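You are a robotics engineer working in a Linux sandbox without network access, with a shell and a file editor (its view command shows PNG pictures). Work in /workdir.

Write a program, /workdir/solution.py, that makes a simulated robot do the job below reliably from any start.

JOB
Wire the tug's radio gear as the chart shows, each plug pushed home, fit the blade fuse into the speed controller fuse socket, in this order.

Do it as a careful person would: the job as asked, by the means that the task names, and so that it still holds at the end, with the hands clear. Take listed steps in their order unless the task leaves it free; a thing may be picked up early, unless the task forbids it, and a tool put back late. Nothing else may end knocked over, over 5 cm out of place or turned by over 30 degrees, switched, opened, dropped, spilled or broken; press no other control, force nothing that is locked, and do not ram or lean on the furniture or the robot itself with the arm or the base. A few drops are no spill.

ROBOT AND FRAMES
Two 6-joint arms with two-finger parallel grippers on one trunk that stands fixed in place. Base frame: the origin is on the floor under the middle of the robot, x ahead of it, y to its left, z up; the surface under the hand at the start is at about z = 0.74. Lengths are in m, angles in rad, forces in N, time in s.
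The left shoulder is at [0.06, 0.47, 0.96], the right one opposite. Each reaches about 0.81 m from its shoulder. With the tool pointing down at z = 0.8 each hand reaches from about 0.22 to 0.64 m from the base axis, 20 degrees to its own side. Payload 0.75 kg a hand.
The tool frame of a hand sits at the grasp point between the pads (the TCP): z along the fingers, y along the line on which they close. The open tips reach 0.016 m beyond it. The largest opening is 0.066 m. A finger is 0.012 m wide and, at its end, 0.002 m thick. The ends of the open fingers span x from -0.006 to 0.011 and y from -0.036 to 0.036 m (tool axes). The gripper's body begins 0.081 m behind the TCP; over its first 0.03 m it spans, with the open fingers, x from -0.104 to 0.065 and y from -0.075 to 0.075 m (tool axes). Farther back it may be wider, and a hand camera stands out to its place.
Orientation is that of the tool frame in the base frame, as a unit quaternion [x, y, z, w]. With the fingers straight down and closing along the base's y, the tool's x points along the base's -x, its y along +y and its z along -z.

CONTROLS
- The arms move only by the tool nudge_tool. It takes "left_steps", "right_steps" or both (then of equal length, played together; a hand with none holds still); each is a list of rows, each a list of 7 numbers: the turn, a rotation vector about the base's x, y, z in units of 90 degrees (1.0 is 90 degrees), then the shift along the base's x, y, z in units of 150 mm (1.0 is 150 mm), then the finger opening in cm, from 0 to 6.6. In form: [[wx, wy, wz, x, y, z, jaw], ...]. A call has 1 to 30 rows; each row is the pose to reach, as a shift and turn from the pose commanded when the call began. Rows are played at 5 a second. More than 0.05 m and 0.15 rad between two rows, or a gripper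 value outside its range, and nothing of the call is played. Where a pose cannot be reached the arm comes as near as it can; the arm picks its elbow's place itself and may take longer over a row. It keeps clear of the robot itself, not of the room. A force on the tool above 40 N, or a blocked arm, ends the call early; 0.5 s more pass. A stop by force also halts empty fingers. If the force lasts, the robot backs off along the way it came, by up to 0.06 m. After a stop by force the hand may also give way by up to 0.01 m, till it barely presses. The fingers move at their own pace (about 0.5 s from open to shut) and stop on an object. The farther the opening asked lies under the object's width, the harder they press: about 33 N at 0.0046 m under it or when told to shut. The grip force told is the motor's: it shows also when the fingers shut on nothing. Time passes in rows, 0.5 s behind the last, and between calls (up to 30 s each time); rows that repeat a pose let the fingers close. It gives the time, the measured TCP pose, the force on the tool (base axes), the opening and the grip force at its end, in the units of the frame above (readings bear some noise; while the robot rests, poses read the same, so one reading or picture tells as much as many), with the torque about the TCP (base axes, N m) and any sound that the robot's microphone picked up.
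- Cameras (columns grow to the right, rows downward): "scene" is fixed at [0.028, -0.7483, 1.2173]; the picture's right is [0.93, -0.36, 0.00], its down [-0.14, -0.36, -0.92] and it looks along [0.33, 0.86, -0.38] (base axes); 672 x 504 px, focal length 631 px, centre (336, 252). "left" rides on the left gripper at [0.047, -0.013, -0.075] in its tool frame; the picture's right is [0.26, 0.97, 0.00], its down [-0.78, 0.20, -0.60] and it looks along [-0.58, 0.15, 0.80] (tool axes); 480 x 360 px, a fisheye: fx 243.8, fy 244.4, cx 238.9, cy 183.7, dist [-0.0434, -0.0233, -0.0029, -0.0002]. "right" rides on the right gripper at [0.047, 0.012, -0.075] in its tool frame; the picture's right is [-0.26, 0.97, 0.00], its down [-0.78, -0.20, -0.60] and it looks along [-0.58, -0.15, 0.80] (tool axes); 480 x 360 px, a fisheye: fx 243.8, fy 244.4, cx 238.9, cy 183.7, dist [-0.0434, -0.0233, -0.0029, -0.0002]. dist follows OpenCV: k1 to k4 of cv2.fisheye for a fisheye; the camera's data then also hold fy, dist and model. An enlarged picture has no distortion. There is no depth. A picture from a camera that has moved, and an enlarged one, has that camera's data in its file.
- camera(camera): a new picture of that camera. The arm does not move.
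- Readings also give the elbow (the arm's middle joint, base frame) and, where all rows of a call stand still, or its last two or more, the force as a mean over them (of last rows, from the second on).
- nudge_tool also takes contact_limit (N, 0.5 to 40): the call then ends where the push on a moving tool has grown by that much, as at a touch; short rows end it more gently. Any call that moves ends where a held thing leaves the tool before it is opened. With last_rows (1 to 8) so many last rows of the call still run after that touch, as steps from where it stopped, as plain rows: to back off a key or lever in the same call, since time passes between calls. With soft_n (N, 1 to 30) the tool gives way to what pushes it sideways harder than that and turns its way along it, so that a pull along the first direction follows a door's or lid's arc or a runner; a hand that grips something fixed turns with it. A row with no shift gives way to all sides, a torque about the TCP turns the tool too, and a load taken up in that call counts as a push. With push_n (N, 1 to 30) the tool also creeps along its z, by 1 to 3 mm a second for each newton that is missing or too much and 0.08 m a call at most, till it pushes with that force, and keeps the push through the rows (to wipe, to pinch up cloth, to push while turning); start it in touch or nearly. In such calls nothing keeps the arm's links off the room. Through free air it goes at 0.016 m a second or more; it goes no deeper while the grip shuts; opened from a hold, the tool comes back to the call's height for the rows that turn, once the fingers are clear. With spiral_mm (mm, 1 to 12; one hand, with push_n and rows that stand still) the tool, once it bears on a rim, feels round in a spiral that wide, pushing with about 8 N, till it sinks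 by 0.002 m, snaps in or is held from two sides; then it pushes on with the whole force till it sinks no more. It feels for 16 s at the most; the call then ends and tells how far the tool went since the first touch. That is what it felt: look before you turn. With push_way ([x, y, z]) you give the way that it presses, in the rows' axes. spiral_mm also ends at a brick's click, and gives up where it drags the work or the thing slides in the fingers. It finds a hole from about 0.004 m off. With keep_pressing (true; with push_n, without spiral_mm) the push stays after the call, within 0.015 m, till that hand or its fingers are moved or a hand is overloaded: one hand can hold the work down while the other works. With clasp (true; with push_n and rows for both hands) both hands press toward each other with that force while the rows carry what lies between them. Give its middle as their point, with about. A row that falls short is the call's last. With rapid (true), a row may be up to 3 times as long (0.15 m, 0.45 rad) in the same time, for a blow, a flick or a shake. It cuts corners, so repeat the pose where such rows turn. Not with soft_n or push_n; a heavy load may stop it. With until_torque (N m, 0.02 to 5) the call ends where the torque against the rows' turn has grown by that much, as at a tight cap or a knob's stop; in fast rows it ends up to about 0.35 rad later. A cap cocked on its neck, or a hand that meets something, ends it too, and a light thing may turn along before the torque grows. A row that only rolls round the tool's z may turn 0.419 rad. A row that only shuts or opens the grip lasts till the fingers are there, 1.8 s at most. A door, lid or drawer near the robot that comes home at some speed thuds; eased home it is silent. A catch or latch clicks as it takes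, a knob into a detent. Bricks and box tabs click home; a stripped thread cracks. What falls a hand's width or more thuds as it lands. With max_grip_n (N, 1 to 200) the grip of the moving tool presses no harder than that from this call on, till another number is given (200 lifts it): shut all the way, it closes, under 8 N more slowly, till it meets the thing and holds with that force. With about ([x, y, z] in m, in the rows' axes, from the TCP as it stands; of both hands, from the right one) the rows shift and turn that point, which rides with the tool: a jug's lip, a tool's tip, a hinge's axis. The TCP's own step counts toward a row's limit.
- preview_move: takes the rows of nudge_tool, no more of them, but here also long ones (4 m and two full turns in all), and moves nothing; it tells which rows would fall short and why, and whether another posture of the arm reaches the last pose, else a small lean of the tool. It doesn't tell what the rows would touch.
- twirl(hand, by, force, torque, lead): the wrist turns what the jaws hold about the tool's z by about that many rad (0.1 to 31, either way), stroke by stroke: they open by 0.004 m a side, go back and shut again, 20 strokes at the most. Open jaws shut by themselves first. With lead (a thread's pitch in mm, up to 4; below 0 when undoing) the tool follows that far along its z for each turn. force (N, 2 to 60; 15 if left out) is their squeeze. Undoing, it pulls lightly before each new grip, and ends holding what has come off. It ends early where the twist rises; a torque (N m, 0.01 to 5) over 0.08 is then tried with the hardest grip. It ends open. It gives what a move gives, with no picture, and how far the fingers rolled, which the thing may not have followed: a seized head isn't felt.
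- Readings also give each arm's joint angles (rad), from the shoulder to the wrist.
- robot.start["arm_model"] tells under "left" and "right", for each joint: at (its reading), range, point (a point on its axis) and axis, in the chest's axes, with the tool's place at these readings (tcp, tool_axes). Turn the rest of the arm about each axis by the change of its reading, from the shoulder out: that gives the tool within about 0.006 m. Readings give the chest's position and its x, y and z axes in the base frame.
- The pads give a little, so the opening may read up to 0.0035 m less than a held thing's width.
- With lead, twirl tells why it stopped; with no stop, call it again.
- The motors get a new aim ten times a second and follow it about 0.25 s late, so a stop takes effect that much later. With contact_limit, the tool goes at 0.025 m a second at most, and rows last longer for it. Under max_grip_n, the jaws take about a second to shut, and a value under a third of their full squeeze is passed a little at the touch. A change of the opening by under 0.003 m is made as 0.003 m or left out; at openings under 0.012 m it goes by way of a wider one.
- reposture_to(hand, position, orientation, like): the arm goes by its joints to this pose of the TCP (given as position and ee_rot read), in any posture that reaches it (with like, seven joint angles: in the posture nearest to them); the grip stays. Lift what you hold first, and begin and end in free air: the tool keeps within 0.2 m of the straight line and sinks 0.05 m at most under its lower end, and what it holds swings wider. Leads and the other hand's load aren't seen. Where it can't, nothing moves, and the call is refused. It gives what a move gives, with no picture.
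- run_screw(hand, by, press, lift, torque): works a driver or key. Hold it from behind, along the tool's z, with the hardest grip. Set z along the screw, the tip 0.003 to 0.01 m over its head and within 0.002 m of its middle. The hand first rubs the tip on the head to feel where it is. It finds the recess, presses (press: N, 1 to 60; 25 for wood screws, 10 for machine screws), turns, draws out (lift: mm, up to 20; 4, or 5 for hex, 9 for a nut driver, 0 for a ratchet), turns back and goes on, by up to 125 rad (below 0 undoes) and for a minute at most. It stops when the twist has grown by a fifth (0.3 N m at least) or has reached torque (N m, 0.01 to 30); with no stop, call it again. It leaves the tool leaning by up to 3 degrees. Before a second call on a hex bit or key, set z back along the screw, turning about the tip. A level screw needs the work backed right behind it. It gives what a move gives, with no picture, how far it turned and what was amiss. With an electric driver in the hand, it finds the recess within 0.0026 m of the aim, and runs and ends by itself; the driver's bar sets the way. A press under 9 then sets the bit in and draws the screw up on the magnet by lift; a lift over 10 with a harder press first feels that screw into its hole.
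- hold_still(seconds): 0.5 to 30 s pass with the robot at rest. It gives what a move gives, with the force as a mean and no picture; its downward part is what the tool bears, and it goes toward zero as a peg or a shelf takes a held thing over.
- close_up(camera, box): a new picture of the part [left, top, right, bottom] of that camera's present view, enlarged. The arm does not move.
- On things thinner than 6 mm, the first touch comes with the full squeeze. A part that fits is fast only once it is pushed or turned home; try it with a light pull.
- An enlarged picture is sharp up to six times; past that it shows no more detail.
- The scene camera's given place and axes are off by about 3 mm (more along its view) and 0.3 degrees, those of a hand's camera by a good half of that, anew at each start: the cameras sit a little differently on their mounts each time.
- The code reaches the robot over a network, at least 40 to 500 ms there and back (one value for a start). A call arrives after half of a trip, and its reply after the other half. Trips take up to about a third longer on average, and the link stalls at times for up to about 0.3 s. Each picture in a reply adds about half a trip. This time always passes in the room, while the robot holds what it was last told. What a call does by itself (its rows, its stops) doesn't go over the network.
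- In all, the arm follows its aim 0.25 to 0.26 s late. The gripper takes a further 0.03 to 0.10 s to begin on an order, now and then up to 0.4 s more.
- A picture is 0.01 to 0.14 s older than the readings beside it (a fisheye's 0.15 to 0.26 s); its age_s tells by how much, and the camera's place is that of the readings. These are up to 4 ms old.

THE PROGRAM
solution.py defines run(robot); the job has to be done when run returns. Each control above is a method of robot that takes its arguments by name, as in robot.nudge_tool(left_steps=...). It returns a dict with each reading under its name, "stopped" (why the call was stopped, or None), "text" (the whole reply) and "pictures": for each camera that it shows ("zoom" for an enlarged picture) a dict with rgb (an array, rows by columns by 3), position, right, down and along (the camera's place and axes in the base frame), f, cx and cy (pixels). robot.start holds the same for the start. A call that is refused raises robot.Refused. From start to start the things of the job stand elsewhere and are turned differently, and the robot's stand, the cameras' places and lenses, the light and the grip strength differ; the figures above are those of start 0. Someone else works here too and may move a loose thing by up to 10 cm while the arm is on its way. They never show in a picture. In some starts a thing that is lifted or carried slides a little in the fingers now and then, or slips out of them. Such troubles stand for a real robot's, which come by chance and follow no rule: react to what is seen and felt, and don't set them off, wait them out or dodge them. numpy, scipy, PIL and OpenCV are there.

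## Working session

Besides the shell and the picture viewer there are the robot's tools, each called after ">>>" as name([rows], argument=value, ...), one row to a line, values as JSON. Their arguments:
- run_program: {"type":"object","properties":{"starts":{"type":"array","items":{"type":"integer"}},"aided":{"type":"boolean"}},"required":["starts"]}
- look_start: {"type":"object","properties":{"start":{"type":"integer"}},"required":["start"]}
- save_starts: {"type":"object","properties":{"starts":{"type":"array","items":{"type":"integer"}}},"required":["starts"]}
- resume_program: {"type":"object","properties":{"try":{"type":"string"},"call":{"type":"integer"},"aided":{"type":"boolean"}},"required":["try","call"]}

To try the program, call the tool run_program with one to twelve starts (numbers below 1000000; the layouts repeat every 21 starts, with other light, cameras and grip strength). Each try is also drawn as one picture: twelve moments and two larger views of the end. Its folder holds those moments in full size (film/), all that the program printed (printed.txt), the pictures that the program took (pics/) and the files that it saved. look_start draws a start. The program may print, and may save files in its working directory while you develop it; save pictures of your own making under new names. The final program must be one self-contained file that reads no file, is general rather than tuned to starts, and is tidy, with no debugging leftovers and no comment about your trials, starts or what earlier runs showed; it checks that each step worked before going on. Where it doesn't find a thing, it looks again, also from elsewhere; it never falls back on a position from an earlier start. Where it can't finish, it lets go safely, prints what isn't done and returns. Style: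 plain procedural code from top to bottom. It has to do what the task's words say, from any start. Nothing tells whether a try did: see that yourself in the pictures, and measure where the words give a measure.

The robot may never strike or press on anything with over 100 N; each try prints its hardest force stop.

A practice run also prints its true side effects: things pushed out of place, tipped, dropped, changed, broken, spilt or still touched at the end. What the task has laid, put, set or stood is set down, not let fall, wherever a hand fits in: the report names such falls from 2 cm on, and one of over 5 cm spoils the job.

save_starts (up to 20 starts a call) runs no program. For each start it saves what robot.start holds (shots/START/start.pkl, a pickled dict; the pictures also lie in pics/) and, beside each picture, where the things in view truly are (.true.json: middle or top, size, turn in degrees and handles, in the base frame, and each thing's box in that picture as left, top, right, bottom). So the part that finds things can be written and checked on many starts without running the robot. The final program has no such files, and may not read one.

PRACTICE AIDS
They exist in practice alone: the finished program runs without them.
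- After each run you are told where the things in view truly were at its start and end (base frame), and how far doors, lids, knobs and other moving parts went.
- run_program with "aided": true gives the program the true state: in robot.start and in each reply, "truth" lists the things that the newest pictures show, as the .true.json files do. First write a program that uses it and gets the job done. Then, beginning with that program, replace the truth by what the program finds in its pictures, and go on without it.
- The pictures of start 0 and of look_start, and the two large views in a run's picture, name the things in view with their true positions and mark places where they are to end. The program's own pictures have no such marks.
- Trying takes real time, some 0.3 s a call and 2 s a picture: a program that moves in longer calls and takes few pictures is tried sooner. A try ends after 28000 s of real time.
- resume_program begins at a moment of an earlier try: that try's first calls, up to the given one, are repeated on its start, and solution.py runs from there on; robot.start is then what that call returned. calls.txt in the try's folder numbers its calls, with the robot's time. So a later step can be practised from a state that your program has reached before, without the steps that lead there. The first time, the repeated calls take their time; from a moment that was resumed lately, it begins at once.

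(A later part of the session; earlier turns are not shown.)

```bash
cd /workdir && for s in 112 116; do echo "=== $s"; awk '/MOVE .* orange/{f=1} f' runs/035_start$s/notes.txt | grep -v "land \|marks\|^\[[0-9]*\]     \[" | awk '/ENTER orange/{g=1} g' | cut -c1-130 | head -90; done
```

```text
=== 112
[552] ENTER orange fuse roll -127.3 pitch 37.5
[554]   push 0 0.0 [-12.3  -0.3  -1.1] [ 10. -13.  -3.]
[555]   push 1.2 0.0 [-12.3  -0.3  -1. ] [ 14. -20.  -6.]
[556]   push 2.5 0.0 [-12.3  -0.5  -1.2] [ 13. -19.   1.]
[557]   push 3.8 0.0 [-12.4  -0.4  -1.3] [-5.  9.  9.]
[558]   push 5.0 0.0 [-12.2  -0.5  -1.3] [1. 1. 9.]
[559]   push 6.2 0.0 [-9.8 -0.4 -1.3] [0. 5. 9.]
[560]   push 5.8 0.0 [-9.5 -0.4 -1.2] [-4.  9. 10.]
[561]   push 7.0 0.0 [-7.6 -0.3 -1.2] [ 3. -0. 11.]
[562]   push 6.5 0.0 [-6.8 -0.4 -1.4] [ 12. -18.   9.]
[563]   push 6.5 0.0 [-6.7 -0.5 -1.4] [ 11. -17.  10.]
[564]   push 7.8 0.0 [-6.4 -0.6 -1.5] [ 14. -21.  12.]
[565]   push 9.0 0.0 [-6.4 -0.6 -1.4] [  8. -12.  15.]
[566]   push 10.2 0.0 [-6.4 -0.8 -1.5] [-2.  6. 17.]
[567]   push 11.5 0.0 [-6.2 -0.8 -1.6] [ 14. -21.  18.]
[568]   push 12.8 0.0 [-6.1 -0.9 -1.6] [ 10. -12.  19.]
[569]   push 14.0 0.0 [-6.  -0.9 -1.6] [  9. -10.  22.]
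[570]   push 15.2 0.0 [-6.  -1.  -1.6] [ 7. -7. 22.]
[571]    <571> stopped in row 2 (left hand): the force on the tool passed its limit at 40 N (the readings are from after the stop)
[571]   push 16.5 0.0 [-5.2 -0.4 -1.1] [-4.  6.  1.]
[572] RESULT orange fuse False
[572]     truth-est [-1.3 -0.7 -0.8] at [39. 35. 79.] tilt 3 est 1.8
[576]   held [-0.4165  0.7189  0.3099] [-0.1402 -0.0192 -0.1266] 0.9634
[577]   socket [ 0.3539 -0.3786  0.3697] 0.8971
[577]     truth-est [-0.2 -0.2 -0.7] at [ 40.  35. 106.] tilt 1 est 0.7
[583]   held [-0.0229  0.0682  0.0898] [-0.0241  0.0285  0.0207] 0.9512
[584]   socket [0.2708 0.2216 0.0341] 0.8676
[584]     truth-est [ 0.3 -0.1 -0.4] at [40. 35. 94.] tilt 0 est 0.1
[588] ENTER orange fuse roll -127.3 pitch 38.2
[590]   push 0 0.0 [-11.1  -0.2  -0.9] [ 4.  2. -3.]
[591]   push 0 0.0 [-11.6  -0.1  -0.8] [-11.  18.   5.]
[592]   push 1.2 0.0 [-11.6  -0.1  -0.8] [-9. 14.  6.]
[593]   push 2.5 0.0 [-11.6  -0.2  -1. ] [-4.  9.  7.]
[594]   push 3.8 0.0 [-10.6   0.3  -1.1] [-6. 12.  8.]
[595]   push 3.8 0.0 [-10.4   0.4  -0.9] [ 6. -5. -6.]
[596]   push 5.0 0.0 [-10.6   0.1  -0.7] [ 21. -28.  -5.]
[597]   push 6.2 0.0 [-10.6   0.   -0.8] [10. -9.  3.]
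[598]   push 7.5 0.0 [-9.5 -0.2 -1.1] [-0.  4. 12.]
[599]   push 7.5 0.0 [-7.7 -0.3 -0.7] [ 2.  1. 11.]
[600]   push 7.0 0.0 [-7.3 -0.2 -0.8] [-3.  6. 12.]
[601]   push 8.2 0.0 [-6.6 -0.4 -0.9] [ 13. -18.  13.]
[602]   push 8.2 0.0 [-6.5 -0.4 -0.9] [ 12. -19.  14.]
[603]   push 9.5 0.0 [-6.5 -0.4 -0.9] [ 7. -9. 15.]
[604]   push 10.8 0.0 [-6.4 -0.5 -1. ] [ 7. -9. 17.]
[605]   push 12.0 0.0 [-6.3 -0.5 -1. ] [-0.  1. 19.]
[606]   push 13.2 0.0 [-5.9 -0.7 -1.1] [ 7. -9. 20.]
[607]   push 14.5 0.0 [-5.7 -0.7 -1.2] [-1.  2. 22.]
[608]   push 15.8 0.0 [-5.6 -0.7 -1.2] [ 8. -9. 24.]
[609]   push 17.0 0.0 [-5.4 -0.8 -1.2] [ 14. -21.  26.]
[610]   push 17.0 -0.7 [-5.5 -0.6 -0.9] [ 4. -6. 26.]
[611]   push 17.0 -1.4 [-5.4 -0.6 -0.9] [ 10. -16.  27.]
[612]   push 17.0 -2.1 [-5.4 -0.6 -0.9] [ 1. -4. 25.]
[613]   push 17.0 -2.8 [-5.3 -0.5 -1. ] [-7. 11. 28.]
[614]   push 17.0 -1.0 [-5.3 -0.5 -1. ] [ 12. -19.  26.]
[615]   push 17.0 1.0 [-5.2 -0.6 -0.9] [ 15. -22.  25.]
[616]    <616> stopped in row 2 (left hand): the force on the tool passed its limit at 40 N (the readings are from after the stop)
[616]   push 17.0 1.5 [-4.8 -0.1 -0.7] [-5.  6.  1.]
[617] RESULT orange fuse False
[617]     truth-est [-0.5 -0.8 -0.3] at [39. 35. 79.] tilt 3 est 1.8
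[621]   held [-0.2833  0.9539  0.2969] [-0.1683  0.017  -0.1442] 0.9878
[622]   socket [-0.4548 -0.5492  0.5771] 0.8971
[622]     truth-est [-0.6 -0.6 -0.4] at [ 41.  34. 109.] tilt 1 est 1.0
[628]   held [-0.0018  0.061   0.0214] [ 0.0038 -0.0036  0.0037] 0.9878
[629]   socket [-0.093   0.3949 -0.1707] 0.8676
[629]     truth-est [0.  0.1 0.2] at [40. 35. 95.] tilt 0 est 0.1
[630] ENTER orange fuse roll -127.3 pitch 39.3
[632]   push 0 0.0 [-11.2  -0.5  -0.4] [ 3. -8.  2.]
[633]   push 1.2 0.0 [-11.   -0.7  -0.4] [ 14. -22.  -4.]
[634]   push 2.5 0.0 [-8.8 -1.4 -0.2] [ 5. -5.  7.]
[635]   push 2.0 0.0 [-8.6 -1.3 -0.2] [-10.  15.   7.]
[636]   push 3.2 0.0 [-6.4 -1.4 -0.4] [ 5. -8.  8.]
[637]   push 2.8 0.0 [-6.1 -1.4 -0.4] [ 4. -8.  8.]
[638]   push 4.0 0.0 [-5.9 -1.3 -0.4] [-3.  6. 11.]
[639]   push 5.2 0.0 [-5.5 -1.4 -0.4] [  5. -10.  12.]
[640]   push 6.5 0.0 [-4.9 -1.4 -0.4] [  8. -13.  13.]
[641]   push 6.5 0.0 [-4.8 -1.5 -0.4] [-2.  2. 15.]
[642]   push 7.8 0.0 [-4.5 -1.4 -0.4] [-7. 11. 16.]
[643]   push 9.0 0.0 [-4.4 -1.4 -0.5] [ 5. -9. 18.]
[644]    <644> None ['heard: snap']
[644]   push 10.2 0.0 [-0.3 -1.7 -0.3] [ 4. -5. 16.]
[646] RESULT orange fuse True
[646]     truth-est [-0.1 -0.8  0.2] at [40. 35. 75.] tilt 2 est 2.0
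[656] inspect fuse -0.2 0.71
[657] inspect motor IN -0.0 1.0
[658] inspect CH2 -1.5 0.1
[659] inspect SIGNAL -0.1 1.0
[660] inspect battery OUT 0.1 1.0
[661] inspect BATT 0.1 0.68
[662] inspect servo IN 0.5 0.96
[663] inspect CH1 -2.4 1.0
=== 116
[543] ENTER orange fuse roll -127.3 pitch 36.2
[545]   push 0 0.0 [-14.7   0.4  -0.2] [ 5.  6. -6.]
[546]   push 1.2 0.0 [-14.7   0.3  -0.7] [-6. -7.  6.]
[547]   push 2.5 0.0 [-14.9   0.   -0.9] [ -9. -13.   8.]
[548]   push 3.8 0.0 [-15.    0.   -0.9] [4. 6. 2.]
[549]   push 5.0 0.0 [-15.    0.   -0.8] [4. 4. 2.]
[550]   push 6.2 0.0 [-15.    0.1  -0.8] [-1. -3.  7.]
[551]   push 7.5 0.0 [-15.    0.4  -0.6] [6. 9. 1.]
[552]   push 8.8 0.0 [-14.8   0.4  -0.3] [ 3.  4. 17.]
[553]   push 10.0 0.0 [-14.9   0.4  -0.3] [ 0. -0. 18.]
[554]   push 11.2 0.0 [-14.8   0.4  -0.2] [ 6. 11. 19.]
[555] RESULT orange fuse False
[555]     truth-est [ 1.6  1.2 -2.5] at [42. 37. 87.] tilt 1 est 1.4
[559]   held [-0.0078  0.2327 -0.1507] [ 0.0665  0.0162 -0.0044] 0.9756
[560]   socket [-0.0693 -0.3641  0.6389] 0.7794
[560]     truth-est [ 1.6  0.8 -2.5] at [ 42.  36. 105.] tilt 1 est 0.3
[566]   held [ 0.0037 -0.2262 -0.0741] [-0.1147 -0.0268  0.0039] 0.9756
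[567]   socket [-0.1827  0.0319 -0.0382] 0.7647
[567]     truth-est [ 0.7  0.2 -2.2] at [41. 35. 92.] tilt 1 est 0.4
[570] ENTER orange fuse roll -127.3 pitch 36.2
[572]   push 0 0.0 [-12.5   0.   -0.4] [3. 3. 4.]
[573]   push 1.2 0.0 [-12.3  -0.   -0.4] [4. 8. 4.]
[574]   push 2.5 0.0 [-11.7  -0.1  -0.1] [ 1. -1.  7.]
[575]   push 2.5 0.0 [-11.5  -0.1  -0.1] [ -6. -11.   8.]
[576]   push 3.8 0.0 [-10.4   0.   -0.4] [1. 3. 8.]
[577]   push 3.8 0.0 [-10.2  -0.1  -0.4] [-2. -2.  8.]
[578]   push 5.0 0.0 [-8.4 -0.4 -0.4] [4. 6. 9.]
[579]   push 4.5 0.0 [-8.4 -0.4 -0.3] [2. 4. 6.]
[580]   push 5.8 0.0 [-8.4 -0.4 -0.4] [-2. -4.  6.]
[581]   push 7.0 0.0 [-8.3 -0.3 -0.4] [14. 19.  1.]
[582]   push 8.2 0.0 [-7.6 -0.1 -0.4] [ 5.  6. 12.]
[583]   push 8.2 0.0 [-7.4 -0.1 -0.4] [ 5.  8. 13.]
[584]   push 9.5 0.0 [-7.2 -0.1 -0.3] [ 4.  4. 14.]
[585]   push 10.8 0.0 [-6.6 -0.4  0.2] [ 4.  6. 14.]
[586]   push 10.8 0.0 [-6.6 -0.4  0.2] [ 4.  5. 15.]
[587]   push 12.0 0.0 [-4.5 -0.1  0.3] [10. 12. 15.]
[588]   push 11.5 0.0 [-4.1 -0.1  0.3] [ 3.  1. 17.]
[589]    <589> None ['heard: snap']
[589]   push 12.8 0.0 [-2.2  0.1  0.1] [12. 16. 17.]
[591] RESULT orange fuse True
[591]     truth-est [ 1.6  0.5 -1.8] at [40. 35. 75.] tilt 2 est 1.8
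[599] inspect fuse -0.3 0.88
[600] inspect CH1 0.4 0.96
[601] inspect battery OUT 0.2 1.0
[602] inspect BATT -0.0 0.63
[603] inspect SIGNAL 0.1 0.97
[604] inspect CH2 0.5 0.97
[605] inspect servo IN 0.3 0.95
[606] inspect MOTOR 0.0 0.81
[607] inspect motor IN 0.1 1.0
[611] SEATED 9 {'fuse': 'orange', 'CH1': 'green', 'battery OUT': 'red', 'BATT': 'red', 'SIGNAL': 'blue', 'CH2': 'blue', 'servo IN'
real 1075 s
```

```bash
cd /workdir && for s in 110 127; do echo "=== $s"; awk '/MOVE .* orange/{f=1} f' runs/035_start$s/notes.txt | grep -v "land \|marks\|^\[[0-9]*\]     \[\|  push " | awk '/ENTER orange/{g=1} g' | cut -c1-150 | head -60; done; cat pushes.py | head -40
```

```text
=== 110
[529] ENTER orange fuse roll -127.3 pitch 42.1
[565] RESULT orange fuse False
[565]     truth-est [0.7 0.2 0.8] at [39. 35. 79.] tilt 3 est 0.9
[567]   held [-0.8  2.5  0.2] [-0.2425 -0.0105 -0.4892] 0.9512
[568]   socket [ 0.0065  0.2452 -0.426 ] 0.8382
[568]     truth-est [-0.1 -0.3 -0.3] at [ 43.  35. 110.] tilt 3 est 2.9
[574]   held [-0.1383 -0.0758 -0.0008] [-0.2     0.0236  0.1369] 0.939
[575]   socket [-0.0785  0.4844 -0.1683] 0.5441
[575]     truth-est [ 0.8 -0.4  0.5] at [40. 34. 93.] tilt 0 est 0.4
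[579] ENTER orange fuse roll -127.3 pitch 44.5
[619] RESULT orange fuse False
[619]     truth-est [0.3 0.  0.6] at [39. 35. 77.] tilt 3 est 0.7
[620]    <620> stopped in row 7 (left hand): the force on the tool passed its limit at 40 N (the readings are from after the stop); the commanded pose
[622]    <622> stopped in row 4 (left hand): the force on the tool passed its limit at 40 N (the readings are from after the stop); the commanded pose
[622] LOST 0.028
[623]    <623> stopped in row 5 (left hand): the force on the tool passed its limit at 41 N (the readings are from after the stop); the commanded pose
[624]    <624> stopped in row 6 (left hand): the force on the tool passed its limit at 41 N (the readings are from after the stop); the commanded pose
[632] inspect fuse 3.8 0.8
[634] fuses []
[634] SURVEY set() [('orange', [40.0, 35.0], 96)]
[634] MOVE left orange [0.04   0.0347] fuse -11.9 0.0038
[637] calib left True 12
[639] again [1.7 0.2 1. ] [-0.2952 -0.3331 -0.7239] 0.0826 0.9878
[639] grip 0.0833 pitch 42 inset 5.0 open 0.041 width 0.029 lean 0.0
[641] again [-0.3306  0.3977  0.4267] [-0.3 -0.  -1.2] 0.0829 0.9268
[642] down [ 1.  -1.4 -0.4]
[643] shut 0.0282
[648]   held [-0.1  1.4  0.5] [1.9 0.2 0.3] 0.8415
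[649]   socket [-1.6 -0.4 -1.5] 0.8824
[649]     truth-est [ 0.7 -1.3 -1. ] at [ 42.  34. 109.] tilt 3 est 2.0
[655]   held [0.1081 0.1404 0.2872] [-0.0834 -0.0093  0.0292] 0.8415
[656]   socket [-0.2712  0.475  -0.1894] 0.7647
[656]     truth-est [ 0.6 -0.6 -0.2] at [42. 33. 97.] tilt 3 est 0.8
[662]   held [ 0.1633 -0.3236  0.4653] [ 0.2289  0.1073 -0.0484] 0.9512
[663]   socket [-0.039  -0.2118 -0.1392] 0.6324
[663]     truth-est [ 0.7 -0.7 -0.2] at [40. 35. 93.] tilt 2 est 0.7
[664] ENTER orange fuse roll -127.3 pitch 43.2
[676] RESULT orange fuse False
[676]     truth-est [ 0.   0.1 -1. ] at [39. 34. 86.] tilt 0 est 1.0
[679]   held [0.3529 0.0959 0.3483] [ 0.1145  0.0641 -0.1139] 1.0
[680]   socket [0.324  0.3383 0.1889] 0.8824
[680]     truth-est [ 0.9 -0.3 -0.3] at [ 41.  34. 109.] tilt 1 est 0.4
[683]   held [ 0.0489 -0.3074  0.0835] [ 0.1405 -0.0087 -0.0032] 0.9756
[684]   socket [-0.1594 -0.4761  0.0574] 0.8382
[684]     truth-est [ 1.  -0.7  0.2] at [41. 35. 93.] tilt 1 est 0.2
[689] ENTER orange fuse roll -127.3 pitch 43.0
[710]    <710> None ['heard: snap']
[712] RESULT orange fuse True
[712]     truth-est [0.2 0.4 0.4] at [39. 35. 75.] tilt 3 est 1.6
[720] inspect fuse -0.3 0.77
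[721] inspect CH1 0.1 0.99
[722] inspect SIGNAL 0.2 0.99
[723] inspect CH2 0.6 0.92
[724] inspect motor IN 0.2 1.0
[725] inspect battery OUT 0.1 1.0
[726] inspect BATT -0.1 0.65
[727] inspect MOTOR 0.2 0.95
[728] inspect servo IN 0.4 0.95
[732] SEATED 9 {'fuse': 'orange', 'CH1': 'green', 'SIGNAL': 'blue', 'CH2': 'blue', 'motor IN': 'yellow', 'battery OUT': 'red', 'BATT': 'red', 'MOTOR':
real 1226 s
=== 127
[688] ENTER orange fuse roll -127.3 pitch 41.4
[700] RESULT orange fuse False
[700]     truth-est [-0.5  1.1  0.4] at [39. 37. 87.] tilt 1 est 1.1
[703]   held [-0.0866  0.1124  0.1731] [-0.1166  0.0172 -0.0152] 0.9268
[704]   socket [ 0.3197 -0.0857 -0.0404] 0.8529
[704]     truth-est [ 0.4 -0.  -0. ] at [ 41.  34. 110.] tilt 0 est 0.6
[706]   held [-0.0094  0.1522  0.0477] [-0.0846 -0.0257  0.0152] 0.9512
[707]   socket [ 0.2265 -0.1472 -0.1261] 0.8088
[707]     truth-est [-0.1  0.2 -0.7] at [40. 35. 93.] tilt 0 est 0.2
[712] ENTER orange fuse roll -127.3 pitch 41.7
[730]    <730> None ['heard: snap']
[732] RESULT orange fuse True
[732]     truth-est [ 1.7 -0.1  0.6] at [40. 35. 75.] tilt 2 est 0.6
[742] inspect fuse -0.1 0.79
[743] inspect MOTOR 0.1 0.91
[744] inspect CH1 0.4 0.97
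[745] inspect servo IN 0.2 0.95
[746] inspect SIGNAL 0.2 1.0
[747] inspect CH2 0.1 0.99
[748] inspect battery OUT 0.1 1.0
[749] inspect BATT 0.4 0.67
[750] inspect motor IN 0.2 1.0
[754] SEATED 9 {'fuse': 'orange', 'MOTOR': 'yellow', 'CH1': 'green', 'servo IN': 'green', 'SIGNAL': 'blue', 'CH2': 'blue', 'battery OUT': 'red', 'BATT
real 1575 s
import re,sys,glob
import numpy as np
for d in sorted(sum((glob.glob('/workdir/runs/%s*'%p) for p in sys.argv[1:]),[])):
    T=open(d+'/notes.txt').read().split('\n'); hand=None; te=None
    for i,l in enumerate(T):
        if ' MOVE ' in l: hand=l.split()[2]
        if 'truth-est' in l: te=l
        if ' ENTER ' in l:
            j=i+1; P=[]; stop=''
            while j<len(T) and 'RESULT' not in T[j]:
                if '  push ' in T[j]: P.append(T[j])
                if 'stopped' in T[j]: stop='STOP'
                j+=1
            if j>=len(T) or not P: continue
            f=[float(p.split()[2]) for p in P]; sw=sum(float(p.split()[3])!=0 for p in P)
            nums=lambda s: np.array(re.findall(r'-?\d+\.?\d*',s),float)
            after=T[j+1] if 'truth-est' in T[j+1] else ''
            g=lambda s: (re.findall(r'\[[^\]]*\]',s)[1] if s else '')
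            print(d[-11:].replace('start',''),l.split()[0],hand[0],' '.join(l.split()[2:]).replace('roll','r').replace('pitch','p'),'|',T[j].split()[-1][0],'n',len(P),'F',max(f),'sw',sw,stop,'|',re.sub(' +',' ',g(te or '')),re.sub(' +',' ',g(after)),' '.join(after.split()[-4:]) if after else '')
```

```bash
cd /workdir && mkdir -p old/v7 && cp src/*.py old/v7/ && cp solution.py tmp/final_v7.py && cat x7.py && cat mk && cat final.py && cat xlog.py | head -80
```

```text
MOST_MOVES = 26
#!/bin/bash
cd /workdir; cat xcommon.py "$@" > tmp/x.py; ./build.sh tmp/x.py
"""Build the final solution.py from src: the notes and probes are left out."""
import glob, re, ast
text = "".join(open(f).read() for f in sorted(glob.glob('/workdir/src/*.py')))
text = "\n".join(l for l in text.split("\n") if not re.match(r"\s*(note|probe)\(", l))
ast.parse(text)
open('/workdir/solution.py', 'w').write(text)
tree = ast.parse(text)
defined = {n.name for n in tree.body if isinstance(n, ast.FunctionDef)} | {t.id for n in tree.body if isinstance(n, ast.Assign) for x in n.targets for t in ast.walk(x) if isinstance(t, ast.Name)}
used = {n.id for n in ast.walk(tree) if isinstance(n, ast.Name) and isinstance(n.ctx, ast.Load)}
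print(len(text.split("\n")), "lines; unused:", defined - used, "; longest", max(map(len, text.split("\n"))))
import builtins, symtable
def walk(t):
    for s in t.get_symbols():
        if s.is_global() and s.is_referenced() and s.get_name() not in defined and not hasattr(builtins, s.get_name()) and s.get_name() not in ('np','cv2','itertools','Image','ImageDraw','ImageFont','least_squares','Rotation'):
            print("UNDEFINED", s.get_name(), "in", t.get_name())
        if t.get_type().name.lower() == 'function' and s.is_local() and not s.is_referenced() and not s.is_free() and s.get_name() != '_' and not any(s.get_name() in [q.get_name() for q in c.get_symbols()] for c in t.get_children()):
            print("unused local", s.get_name(), "in", t.get_name())
    for c in t.get_children(): walk(c)
walk(symtable.symtable(text, 's', 'exec'))


import pickle, time, sys, traceback
LOG = []
REPLAY = globals().get('REPLAY')
class Rec:
    def __init__(s, robot):
        s._r = robot; s.start = robot.start; s.Refused = getattr(robot, 'Refused', Exception); s.old = []
        if REPLAY:
            s.old = pickle.load(open('/workdir/runs/%s/log.pkl' % REPLAY[0], 'rb'))[:REPLAY[1] + 1]; s.start = s.old[0]
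        LOG.append(dict(s.start, name='start', kw={}, n=0))
    def __getattr__(s, name):
        def call(**kw):
            if len(LOG) < len(s.old):
                r = s.old[len(LOG)]; assert r['name'] == name, (len(LOG), name, r['name'])
                if len(LOG) == len(s.old) - 1: NOTES.clear()
            else:
                r = getattr(s._r, name)(**kw)
            LOG.append(dict(r, name=name, kw=kw, n=len(LOG)))
            if 'left_position' in r:
                extra = [l for l in r['text'].split('\n') if not l.startswith(('stops so far', 'stopped in', 'left_', 'right_', 'time_s', 'chest', 'left joints', 'right joints'))]
                if extra or r['stopped']: note('   <%d> %s %s' % (len(LOG) - 1, r['stopped'], extra))
            return r
        return call
NOTES = []
def note(*a):
    if a[0] == '': return
    NOTES.append('[%d] ' % (len(LOG) - 1) + ' '.join(str(np.round(x, 4 if np.abs(x).max() < 1 else 1)) if isinstance(x, (np.ndarray, float)) else str(x) for x in a))
def state(**k): pass
def probe(arm, view, kind, grip):
    truth = LOG[-1].get('truth')
    if not truth: return
    name = 'blade fuse' if kind == 'orange' else kind + ' plug'
    yo = round(-arm['frame'][1, 3] / 0.05) * 0.05
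    P = true_tool(arm) @ inverse(grip)
    c = place(P, X * (0.006 if kind == 'orange' else (LEADS[kind]['pin'] - 0.01) / 2)) + [0.515, yo, 0.74]
    t = min([t for t in truth if t['name'] == name], key=lambda t: np.linalg.norm(c - t['centre']), default=None)
    if t: note('    truth-est', np.round((t['centre'] - c) / MM, 1), 'at', np.round((np.array(t['centre']) - [0.515, yo, 0.74]) / MM, 1), 'tilt', t.get('tilt'), 'est', round(90 + np.arcsin(P[2, 0]) / DEG, 1))
np.set_printoptions(precision=4, suppress=True, linewidth=200)
main = run
def run(robot):
    t = time.time()
    try:
        main(Rec(robot))
    except Exception:
        NOTES.append(traceback.format_exc()); print(traceback.format_exc()[-400:])
    NOTES.append('real %.0f s' % (time.time() - t))
    open('notes.txt', 'w').write('\n'.join(NOTES) + '\n')
    pickle.dump(LOG, open('log.pkl', 'wb'))
```

```bash
cd /workdir && cat src/e_plan.py
```

```text
# ---------------------------------------------------------------- planning
# A grip is the pose of the tool in the frame of the part that it holds. Pitches
# of the tool are in degrees, each with the cost of choosing it.

GRIPPER_BODY = np.array([[x, y, -0.081] for x in np.linspace(-0.104, 0.065, 20)
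                         for y in np.linspace(-0.075, 0.075, 18)])
# Balls round the hand (middle in the tool frame, radius), and the upper front edge (x, z) of the robot's stand.
HAND_BALLS = np.array([[0, 26, -15, 43], [0, -26, -15, 43], [0, 27, -84, 66], [0, -27, -84, 66],
                       [-76, 0, -141, 60]]) * MM
STAND_EDGE = np.array([0.159, 0.82])
PLUG_PITCHES = {4: 0.5, 12: 0.0, 20: 0.1, 28: 0.6}
FUSE_PITCHES = {37: 0.2, 42: 0.0}
RELAY_PITCHES = {-22: 0.8, -10: 0.3, 2: 0.0, 14: 0.0, 26: 0.4}
HOVER = 0.055
NEAR_RIM = -0.255


def make_grip(kind, pitch, inset):
    """The grip with the fingertips level with the part's underside, an inset ahead of its rear end."""
    half, axes = half_sizes(kind), hand_axes(0, pitch * DEG)
    return pose(axes, [inset - half[0], 0, 0.0096 * max(-np.sin(pitch * DEG), 0) - half[2]] - axes @ FINGERTIP)


def hovering(tool, height):
    """A pose on the way down to a grip."""
    return shifted(tool, height * unit(Z - tool[:3, 2]))


def clearance(tool, opening, blocks):
    """How far the fingers and the gripper's body stay from the gear, and the body from the table."""
    fingers = finger_corners(opening, np.arange(0, 0.075, 0.008)).reshape(-1, 2, 2, 3)
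    fingers = np.linspace(fingers[:, 0], fingers[:, 1], 4).reshape(-1, 3)
    points = place(tool, np.r_[fingers, GRIPPER_BODY])[:, None]
    from_gear = np.maximum(blocks[:, 0] - points, points - blocks[:, 1]).max(2).min()
    return min(from_gear, points[len(fingers):, 0, 2].min() - 0.015)


def strain(arm, tool, easy=0.555):
    """A cost for reaching a pose. It grows near the stand, and with the wrist farther than easy from the shoulder."""
    tool = read_tool(arm, tool)
    span = np.linalg.norm(tool[:3, 3] - arm["lengths"][2] * tool[:3, 2] - arm["shoulder"])
    beyond = np.maximum(place(tool, HAND_BALLS[:, :3])[:, [0, 2]] - STAND_EDGE, 0)
    room = (np.linalg.norm(beyond, axis=1) - HAND_BALLS[:, 3]).min()
    joints = joints_for(arm, tool, 0.1) if span < 0.592 and room > 0.003 else None
    if joints is None or joints[4] < 0.2:
        return np.inf
    return 0.3 * (max(span - easy, 0) / 0.02) ** 2 + 2 * max(0.5 - joints[4], 0) + (max(0.024 - room, 0) / 0.012) ** 2


def clutter(part, inset, opening):
    """How much lies where the open fingers come down beside a part."""
    view, half = part["view"], half_sizes(part["kind"])
    if "coloured" not in view:
        view["coloured"] = np.max([feature(view, kind) for kind in HUES], 0)
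    along, across = inset - half[0] + np.linspace(-0.003, 0.012, 11), np.arange(half[1] + 0.001, opening / 2 + 0.01, MM)
    points = np.stack(np.meshgrid(along, np.r_[-across, across], [0.003 - half[2]]), -1)[:, :, 0]
    eye = place(inverse(part["pose"]), view["pose"][:3, 3])
    over = meet_plane(eye, points - eye, 0.7 * half[2] * Z, Z)
    shows = (abs(over[..., 1]) > half[1] + 0.001) & (over[..., 1] * points[..., 1] > 0)
    under_tips = abs(points[..., 1]) < opening / 2 + 0.0045
    points = place(part["pose"], points)
    loose = look_up(view, view["coloured"], points) * np.where(under_tips, 1, 0.15)
    solid = look_up(view, blackness(view), points) * np.where(under_tips, 2, 1)
    return ((loose + solid) * shows).sum() / 30


def ways_to_take(arm, part, pitches, blocks):
    """The ways an arm can take a part. The hand leans about the part's axis only where it must."""
    kind, width = part["kind"], 2 * half_sizes(part["kind"])[1]
    insets = (0.002, 0.006, 0.011) if kind in LEADS else (0.002,) if kind == "fuse sideways" else (0.005, 0.002, 0.008)
    steepest = (30 if kind in LEADS else 12) * DEG
    crowding = {(inset, width + gap): 30 * abs(inset - insets[0]) + 1.2e-5 / gap ** 2
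                + (0 if "socket" in part else clutter(part, inset, width + gap))
                for inset in insets for gap in ((0.012, 0.018) if kind == "cable" else (0.005, 0.008, 0.012))}
    ways = []
    for lean in steepest * np.array([0, 1, -1, 2, -2, 3, -3]) / 3:
        for (pitch, dislike), inset in itertools.product(pitches.items(), insets):
            grip = shifted(make_grip(kind, pitch, inset), (width / 2 + 0.004) * np.sin(abs(lean)) * Z)
            taking = pose(turn(X * lean)) @ grip
            tool = part["pose"] @ taking
            cost = dislike + 4 * abs(lean) + max(strain(arm, tool), strain(arm, hovering(tool, HOVER)))
            fitting = [(crowded, opening) for (at, opening), crowded in crowding.items()
                       if at == inset and cost < np.inf and clearance(tool, opening, blocks) > 0.002]
            if fitting:
                ways.append({"cost": cost + min(fitting)[0], "arm": arm, "part": part, "grip": grip, "taking": taking,
                             "width": width, "opening": min(fitting)[1], "pitch": pitch})
        if lean <= 0 and any(way["cost"] < 1 + 4 * abs(lean) for way in ways):
            break
    return ways


def home_pose(socket, roll=0.0):
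    """Where a part sits when it is pushed home."""
    if socket == "fuse":
        return pose(turn(Z * np.pi) @ turn(Y * np.pi / 2), FUSE_SOCKET + FUSE[0] * Z)
    return pose(turn(X * roll), [-HALF_BODY, SOCKETS[socket], SOCKET_Z])


def best_roll(arm, kind, socket, grip, blocks):
    """The cost of pushing a part home with a grip, and the roll about its axis that makes it least."""
    choices = [(np.inf, 0.0)]
    for roll in [0] if kind == "orange" else arm["side"] * DEG * np.array([0, 8, 16, 23, 30]):
        tool = home_pose(socket, roll) @ grip
        cost = strain(arm, tool, 0.53) + 0.6 * (roll / (30 * DEG)) ** 2
        if cost < min(choices)[0] and clearance(tool, 2 * half_sizes(kind)[1] + 0.005, blocks) > 0.001:
            choices.append((cost, roll))
    return min(choices)


def open_sockets(kind, seated):
    return [socket for socket in CHART[kind] if socket not in seated]


def arches_over(spot, kind, seated, margin=0.03):
    """The other leads that arch over a spot, or will once they are wired, each with its count of loose plugs."""
    found = {}
    for colour in set(LEADS) - {kind}:
        first, second = (SOCKETS[socket] for socket in CHART[colour])
        depth = 0.44 * np.sqrt(LEADS[colour]["length"] ** 2 - (first - second) ** 2) - 0.03
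        ahead, aside = min(spot[0] + 0.07, 0), spot[1] - (first + second) / 2
        if np.hypot(ahead / (depth + margin), aside / (abs(first - second) / 2 + margin)) < 1:
            found[colour] = len(open_sockets(colour, seated))
    return found


def dragged(plug, socket):
    """About where a plug comes to lie when the other end of its lead goes into a socket."""
    anchor = np.array([-0.07, SOCKETS[socket], 0])
    way = plug["pose"][:3, 3] - anchor
    return anchor + way * min(1, 0.85 * LEADS[plug["kind"]]["length"] / np.linalg.norm(way))


def overhang(plug, socket):
    """How far out on the table's near rim a plug lies, if it is pushed on when its twin goes into a socket."""
    slack = np.linalg.norm(plug["pose"][:2, 3] - [-0.038, SOCKETS[socket]]) < LEADS[plug["kind"]]["length"]
    return slack * max(NEAR_RIM - plug["pose"][0, 3], 0)


def dearer(moves, cost):
    return [{**move, "cost": move["cost"] + cost} for move in moves]


def direct_moves(arm, part, seated):
    """The ways to take a part straight to one of its sockets."""
    kind, blocks = part["kind"], obstacles(seated)
    sockets = [part["socket"]] if "socket" in part else open_sockets(kind, seated)
    moves = []
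    for way in ways_to_take(arm, part, FUSE_PITCHES if kind == "orange" else PLUG_PITCHES, blocks):
        for socket in sockets:
            crossing = len(sockets) == 2 and (part["pose"][1, 0] > 0) != (socket == sockets[0])
            cost = way["cost"] + best_roll(arm, kind, socket, way["grip"], blocks)[0] + 0.8 * crossing
            if cost < np.inf:
                moves.append({**way, "cost": cost, "socket": socket})
    return moves


def anchors(kind, seated):
    """Where a lead's cable leaves its seated plugs."""
    return [place(home_pose(socket), -(HALF_BODY + SLEEVE) * X) for socket in CHART[kind] if socket in seated]


def leash(part):
    """How far from its seated end a plug, or a stretch of its cable, can surely be taken."""
    return part["leash"] if "leash" in part else 0.75 * LEADS[part["kind"]]["length"]


def landings(arms, part, seated, room):
    """Poses on the table from which a part, or the plug that a cable tows, is easier to fit, with their costs.

    Until the wiring is done the fuse belongs beside the board, where no lead sweeps it along.
    """
    kind, blocks, tugging = part.get("lead", part["kind"]), obstacles(seated), "lead" in part
    grip = make_grip(kind, *((37, 0.007) if kind == "orange" else (12, 0.002)))
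    sockets, here, towed = open_sockets(kind, seated), part["pose"][:3, 3], part.get("towed", np.eye(4))
    pushing = [min(best_roll(arm, kind, socket, grip, blocks)[0] for socket in sockets) for arm in arms]
    parking = kind == "orange" and len(seated) < 8
    found = []
    for spot, free in zip(TABLE_GRID[::25, ::25].reshape(-1, 3), room[::25, ::25].ravel()):
        distance = np.linalg.norm(spot - here)
        if parking:
            fit = 0 < spot[0] < 0.05 and 0.33 < abs(spot[1]) < 0.37
        else:
            fit = (-0.25 < spot[0] < -0.08 and abs(spot[1]) < 0.3 and distance > 0.05 * tugging
                   and min(arches_over(spot, kind, seated, 0.07 if tugging else 0.04).values(), default=2) == 2)
        slack = all(np.linalg.norm(spot - end) < max(np.linalg.norm(here - end), leash(part))
                    for end in anchors(kind, seated))
        for heading in np.arange(8) * np.pi / 4 if fit and slack and free > 0.015 else []:
            landing = pose(turn(Z * heading), spot + half_sizes(part["kind"])[2] * Z)
            after = landing @ towed
            onward = [push + strain(arm, after @ grip) for arm, push in zip(arms, pushing) if push < np.inf]
            cost = min([*onward, 4 if parking or tugging else np.inf]) + 100 * max(NEAR_RIM - after[0, 3], 0)
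            if cost < np.inf and (not parking or clearance(landing @ grip, 0.041, blocks) > 0.008):
                swing = np.arccos(np.clip(landing[:2, 0] @ part["pose"][:2, 0], -1, 1))
                found.append((cost + 150 * max(0.04 - free, 0) + 3 * distance + 0.2 * swing, landing))
    return sorted(found, key=lambda choice: choice[0])


def best_landing(arm, choices, grip, blocks):
    """The cost and the pose of the best of the landings that an arm reaches with a grip."""
    best = np.inf, None
    for cost, landing in choices:
        if cost >= best[0]:
            break
        tool = landing @ grip
        cost += strain(arm, tool) + strain(arm, shifted(tool, 0.09 * Z))
        if cost < best[0] and clearance(tool, 0.041, blocks) > 0.008:
            best = cost, landing
    return best


def relay_moves(arm, part, seated, choices):
    """The ways to move a part to one of some landings. The fuse can also be taken by its top and a blade's tip."""
    blocks, moves = obstacles(seated), {}
    ways = ways_to_take(arm, part, RELAY_PITCHES, blocks)
    for side in (-1, 1) if part["kind"] == "orange" else []:
        frame = pose(turn(Z * side * np.pi / 2), BLADES / 2 * X)
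        sideways = {**part, "kind": "fuse sideways", "pose": part["pose"] @ frame}
        ways += [{**way, "part": part, "grip": frame @ way["grip"], "taking": frame @ way["taking"]}
                 for way in dearer(ways_to_take(arm, sideways, RELAY_PITCHES, blocks), 3)]
    for way in sorted(ways, key=lambda way: way["cost"]):
        style = way["pitch"], way["width"]
        if style not in moves:
            cost, landing = best_landing(arm, choices, way["grip"], blocks)
            moves[style] = {**way, "cost": way["cost"] + cost, "landing": landing, "choices": choices}
    return [move for move in moves.values() if move["cost"] < np.inf]


def tug_moves(arms, views, colour, plug, seated, room):
    """The ways to draw a plug out into the open by its cable.

    A plug that was not found is None. It is taken to lie beyond the cable's far end.
    """
    length, root = LEADS[colour]["length"], (anchors(colour, seated) or [-0.1 * X])[0]

    def stretch_at(frame, view):
        spot = frame[:3, 3]
        if plug is None:
            towed = pose(turn(Z * np.pi * (frame[:3, 0] @ (spot - root) < 0))) @ pose(position=[0.09, 0, 0.005])
            off, spare = CHANCE.random() + 10 * (length - np.linalg.norm(spot - root)), 0
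        else:
            towed = inverse(frame) @ plug["pose"]
            off, spare = 30 * abs(np.linalg.norm(towed[:3, 3]) - 0.06), 0.75 * length - np.linalg.norm(towed[:3, 3])
        stretch = {"kind": "cable", "lead": colour, "pose": frame, "view": view, "towed": towed, "leash": spare}
        barred = spot[0] > -0.03 or abs(spot[1]) > 0.38 or 0 in arches_over(spot, colour, seated, 0.02).values()
        return np.inf if barred else off + 40 * max(NEAR_RIM - spot[0], 0) + clutter(stretch, 0.006, 0.02), stretch

    stretches = [stretch_at(frame @ pose(turn(Z * way)), view)
                 for view in views for frame in find_stretches(view, colour) for way in (0, np.pi)]
    moves = []
    for cost, stretch in sorted(stretches, key=lambda pair: pair[0])[:6]:
        choices = landings(arms, stretch, seated, room) if cost < np.inf else []
        moves += dearer([move for arm in arms for move in relay_moves(arm, stretch, seated, choices)], cost)
    return moves


def plug_moves(arms, views, plug, parts, seated, room, setbacks):
    """The ways to get on with a loose plug.

    No lead is closed over another's plug, if that can be helped. A detour keeps a trailing twin off the gear.
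    """
    kind, spot = plug["kind"], plug["pose"][:3, 3]
    arches, closing = arches_over(spot, kind, seated).values(), len(open_sockets(kind, seated)) == 1
    twins = [other for other in parts if other["kind"] == kind and other is not plug and not closing]
    trapping = closing and any(kind in arches_over(other["pose"][:3, 3], other["kind"], seated) for other in parts)
    snagged = 0 in arches or crossed(plug)
    moves = [move for arm in arms for move in direct_moves(arm, plug, seated)]
    awkward = min((move["cost"] for move in moves), default=np.inf) > 4
    for move in moves:
        drawn_under = any(0 in arches_over(dragged(twin, move["socket"]), kind, seated).values() for twin in twins)
        move["cost"] += 10 * trapping + 2.5 * drawn_under + 150 * sum(overhang(twin, move["socket"]) for twin in twins)
        move["detour"] = not closing and all(twin["pose"][0, 3] > -0.2 for twin in twins)
    if awkward or trapping and 1 in arches:
        choices = landings(arms, plug, seated, room)
        moves += dearer([move for arm in arms for move in relay_moves(arm, plug, seated, choices)], 2)
    moves = dearer(moves, 7 * snagged)
    if snagged or not moves or setbacks >= 2:
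        moves += dearer(tug_moves(arms, views, kind, plug, seated, room), 2 if snagged else 3 * bool(moves))
    uppermost = closing and list(seated.values())[-1] == kind
    urgency = 6 * closing + 3 * uppermost + 3 * any(arches) + 6 * spot[0]
    return dearer(moves, -urgency)


def fuse_moves(arms, fuse, seated, room, setbacks):
    """The ways to get on with the fuse: first out of the way of the wiring, and into its socket when that is done."""
    x, y = fuse["pose"][:2, 3]
    wiring = len(seated) < 8
    if wiring and (x > -0.02 and abs(y) > 0.29 or abs(y) > 0.36 or setbacks > 2):
        return []
    moves = [] if wiring else [move for arm in arms for move in direct_moves(arm, fuse, seated)]
    if min((move["cost"] for move in moves), default=np.inf) > 4:
        choices = landings(arms, fuse, seated, room)
        moves += dearer([move for arm in arms for move in relay_moves(arm, fuse, seated, choices)], 2)
    return dearer(moves, 12 * crossed(fuse) - 16)
```

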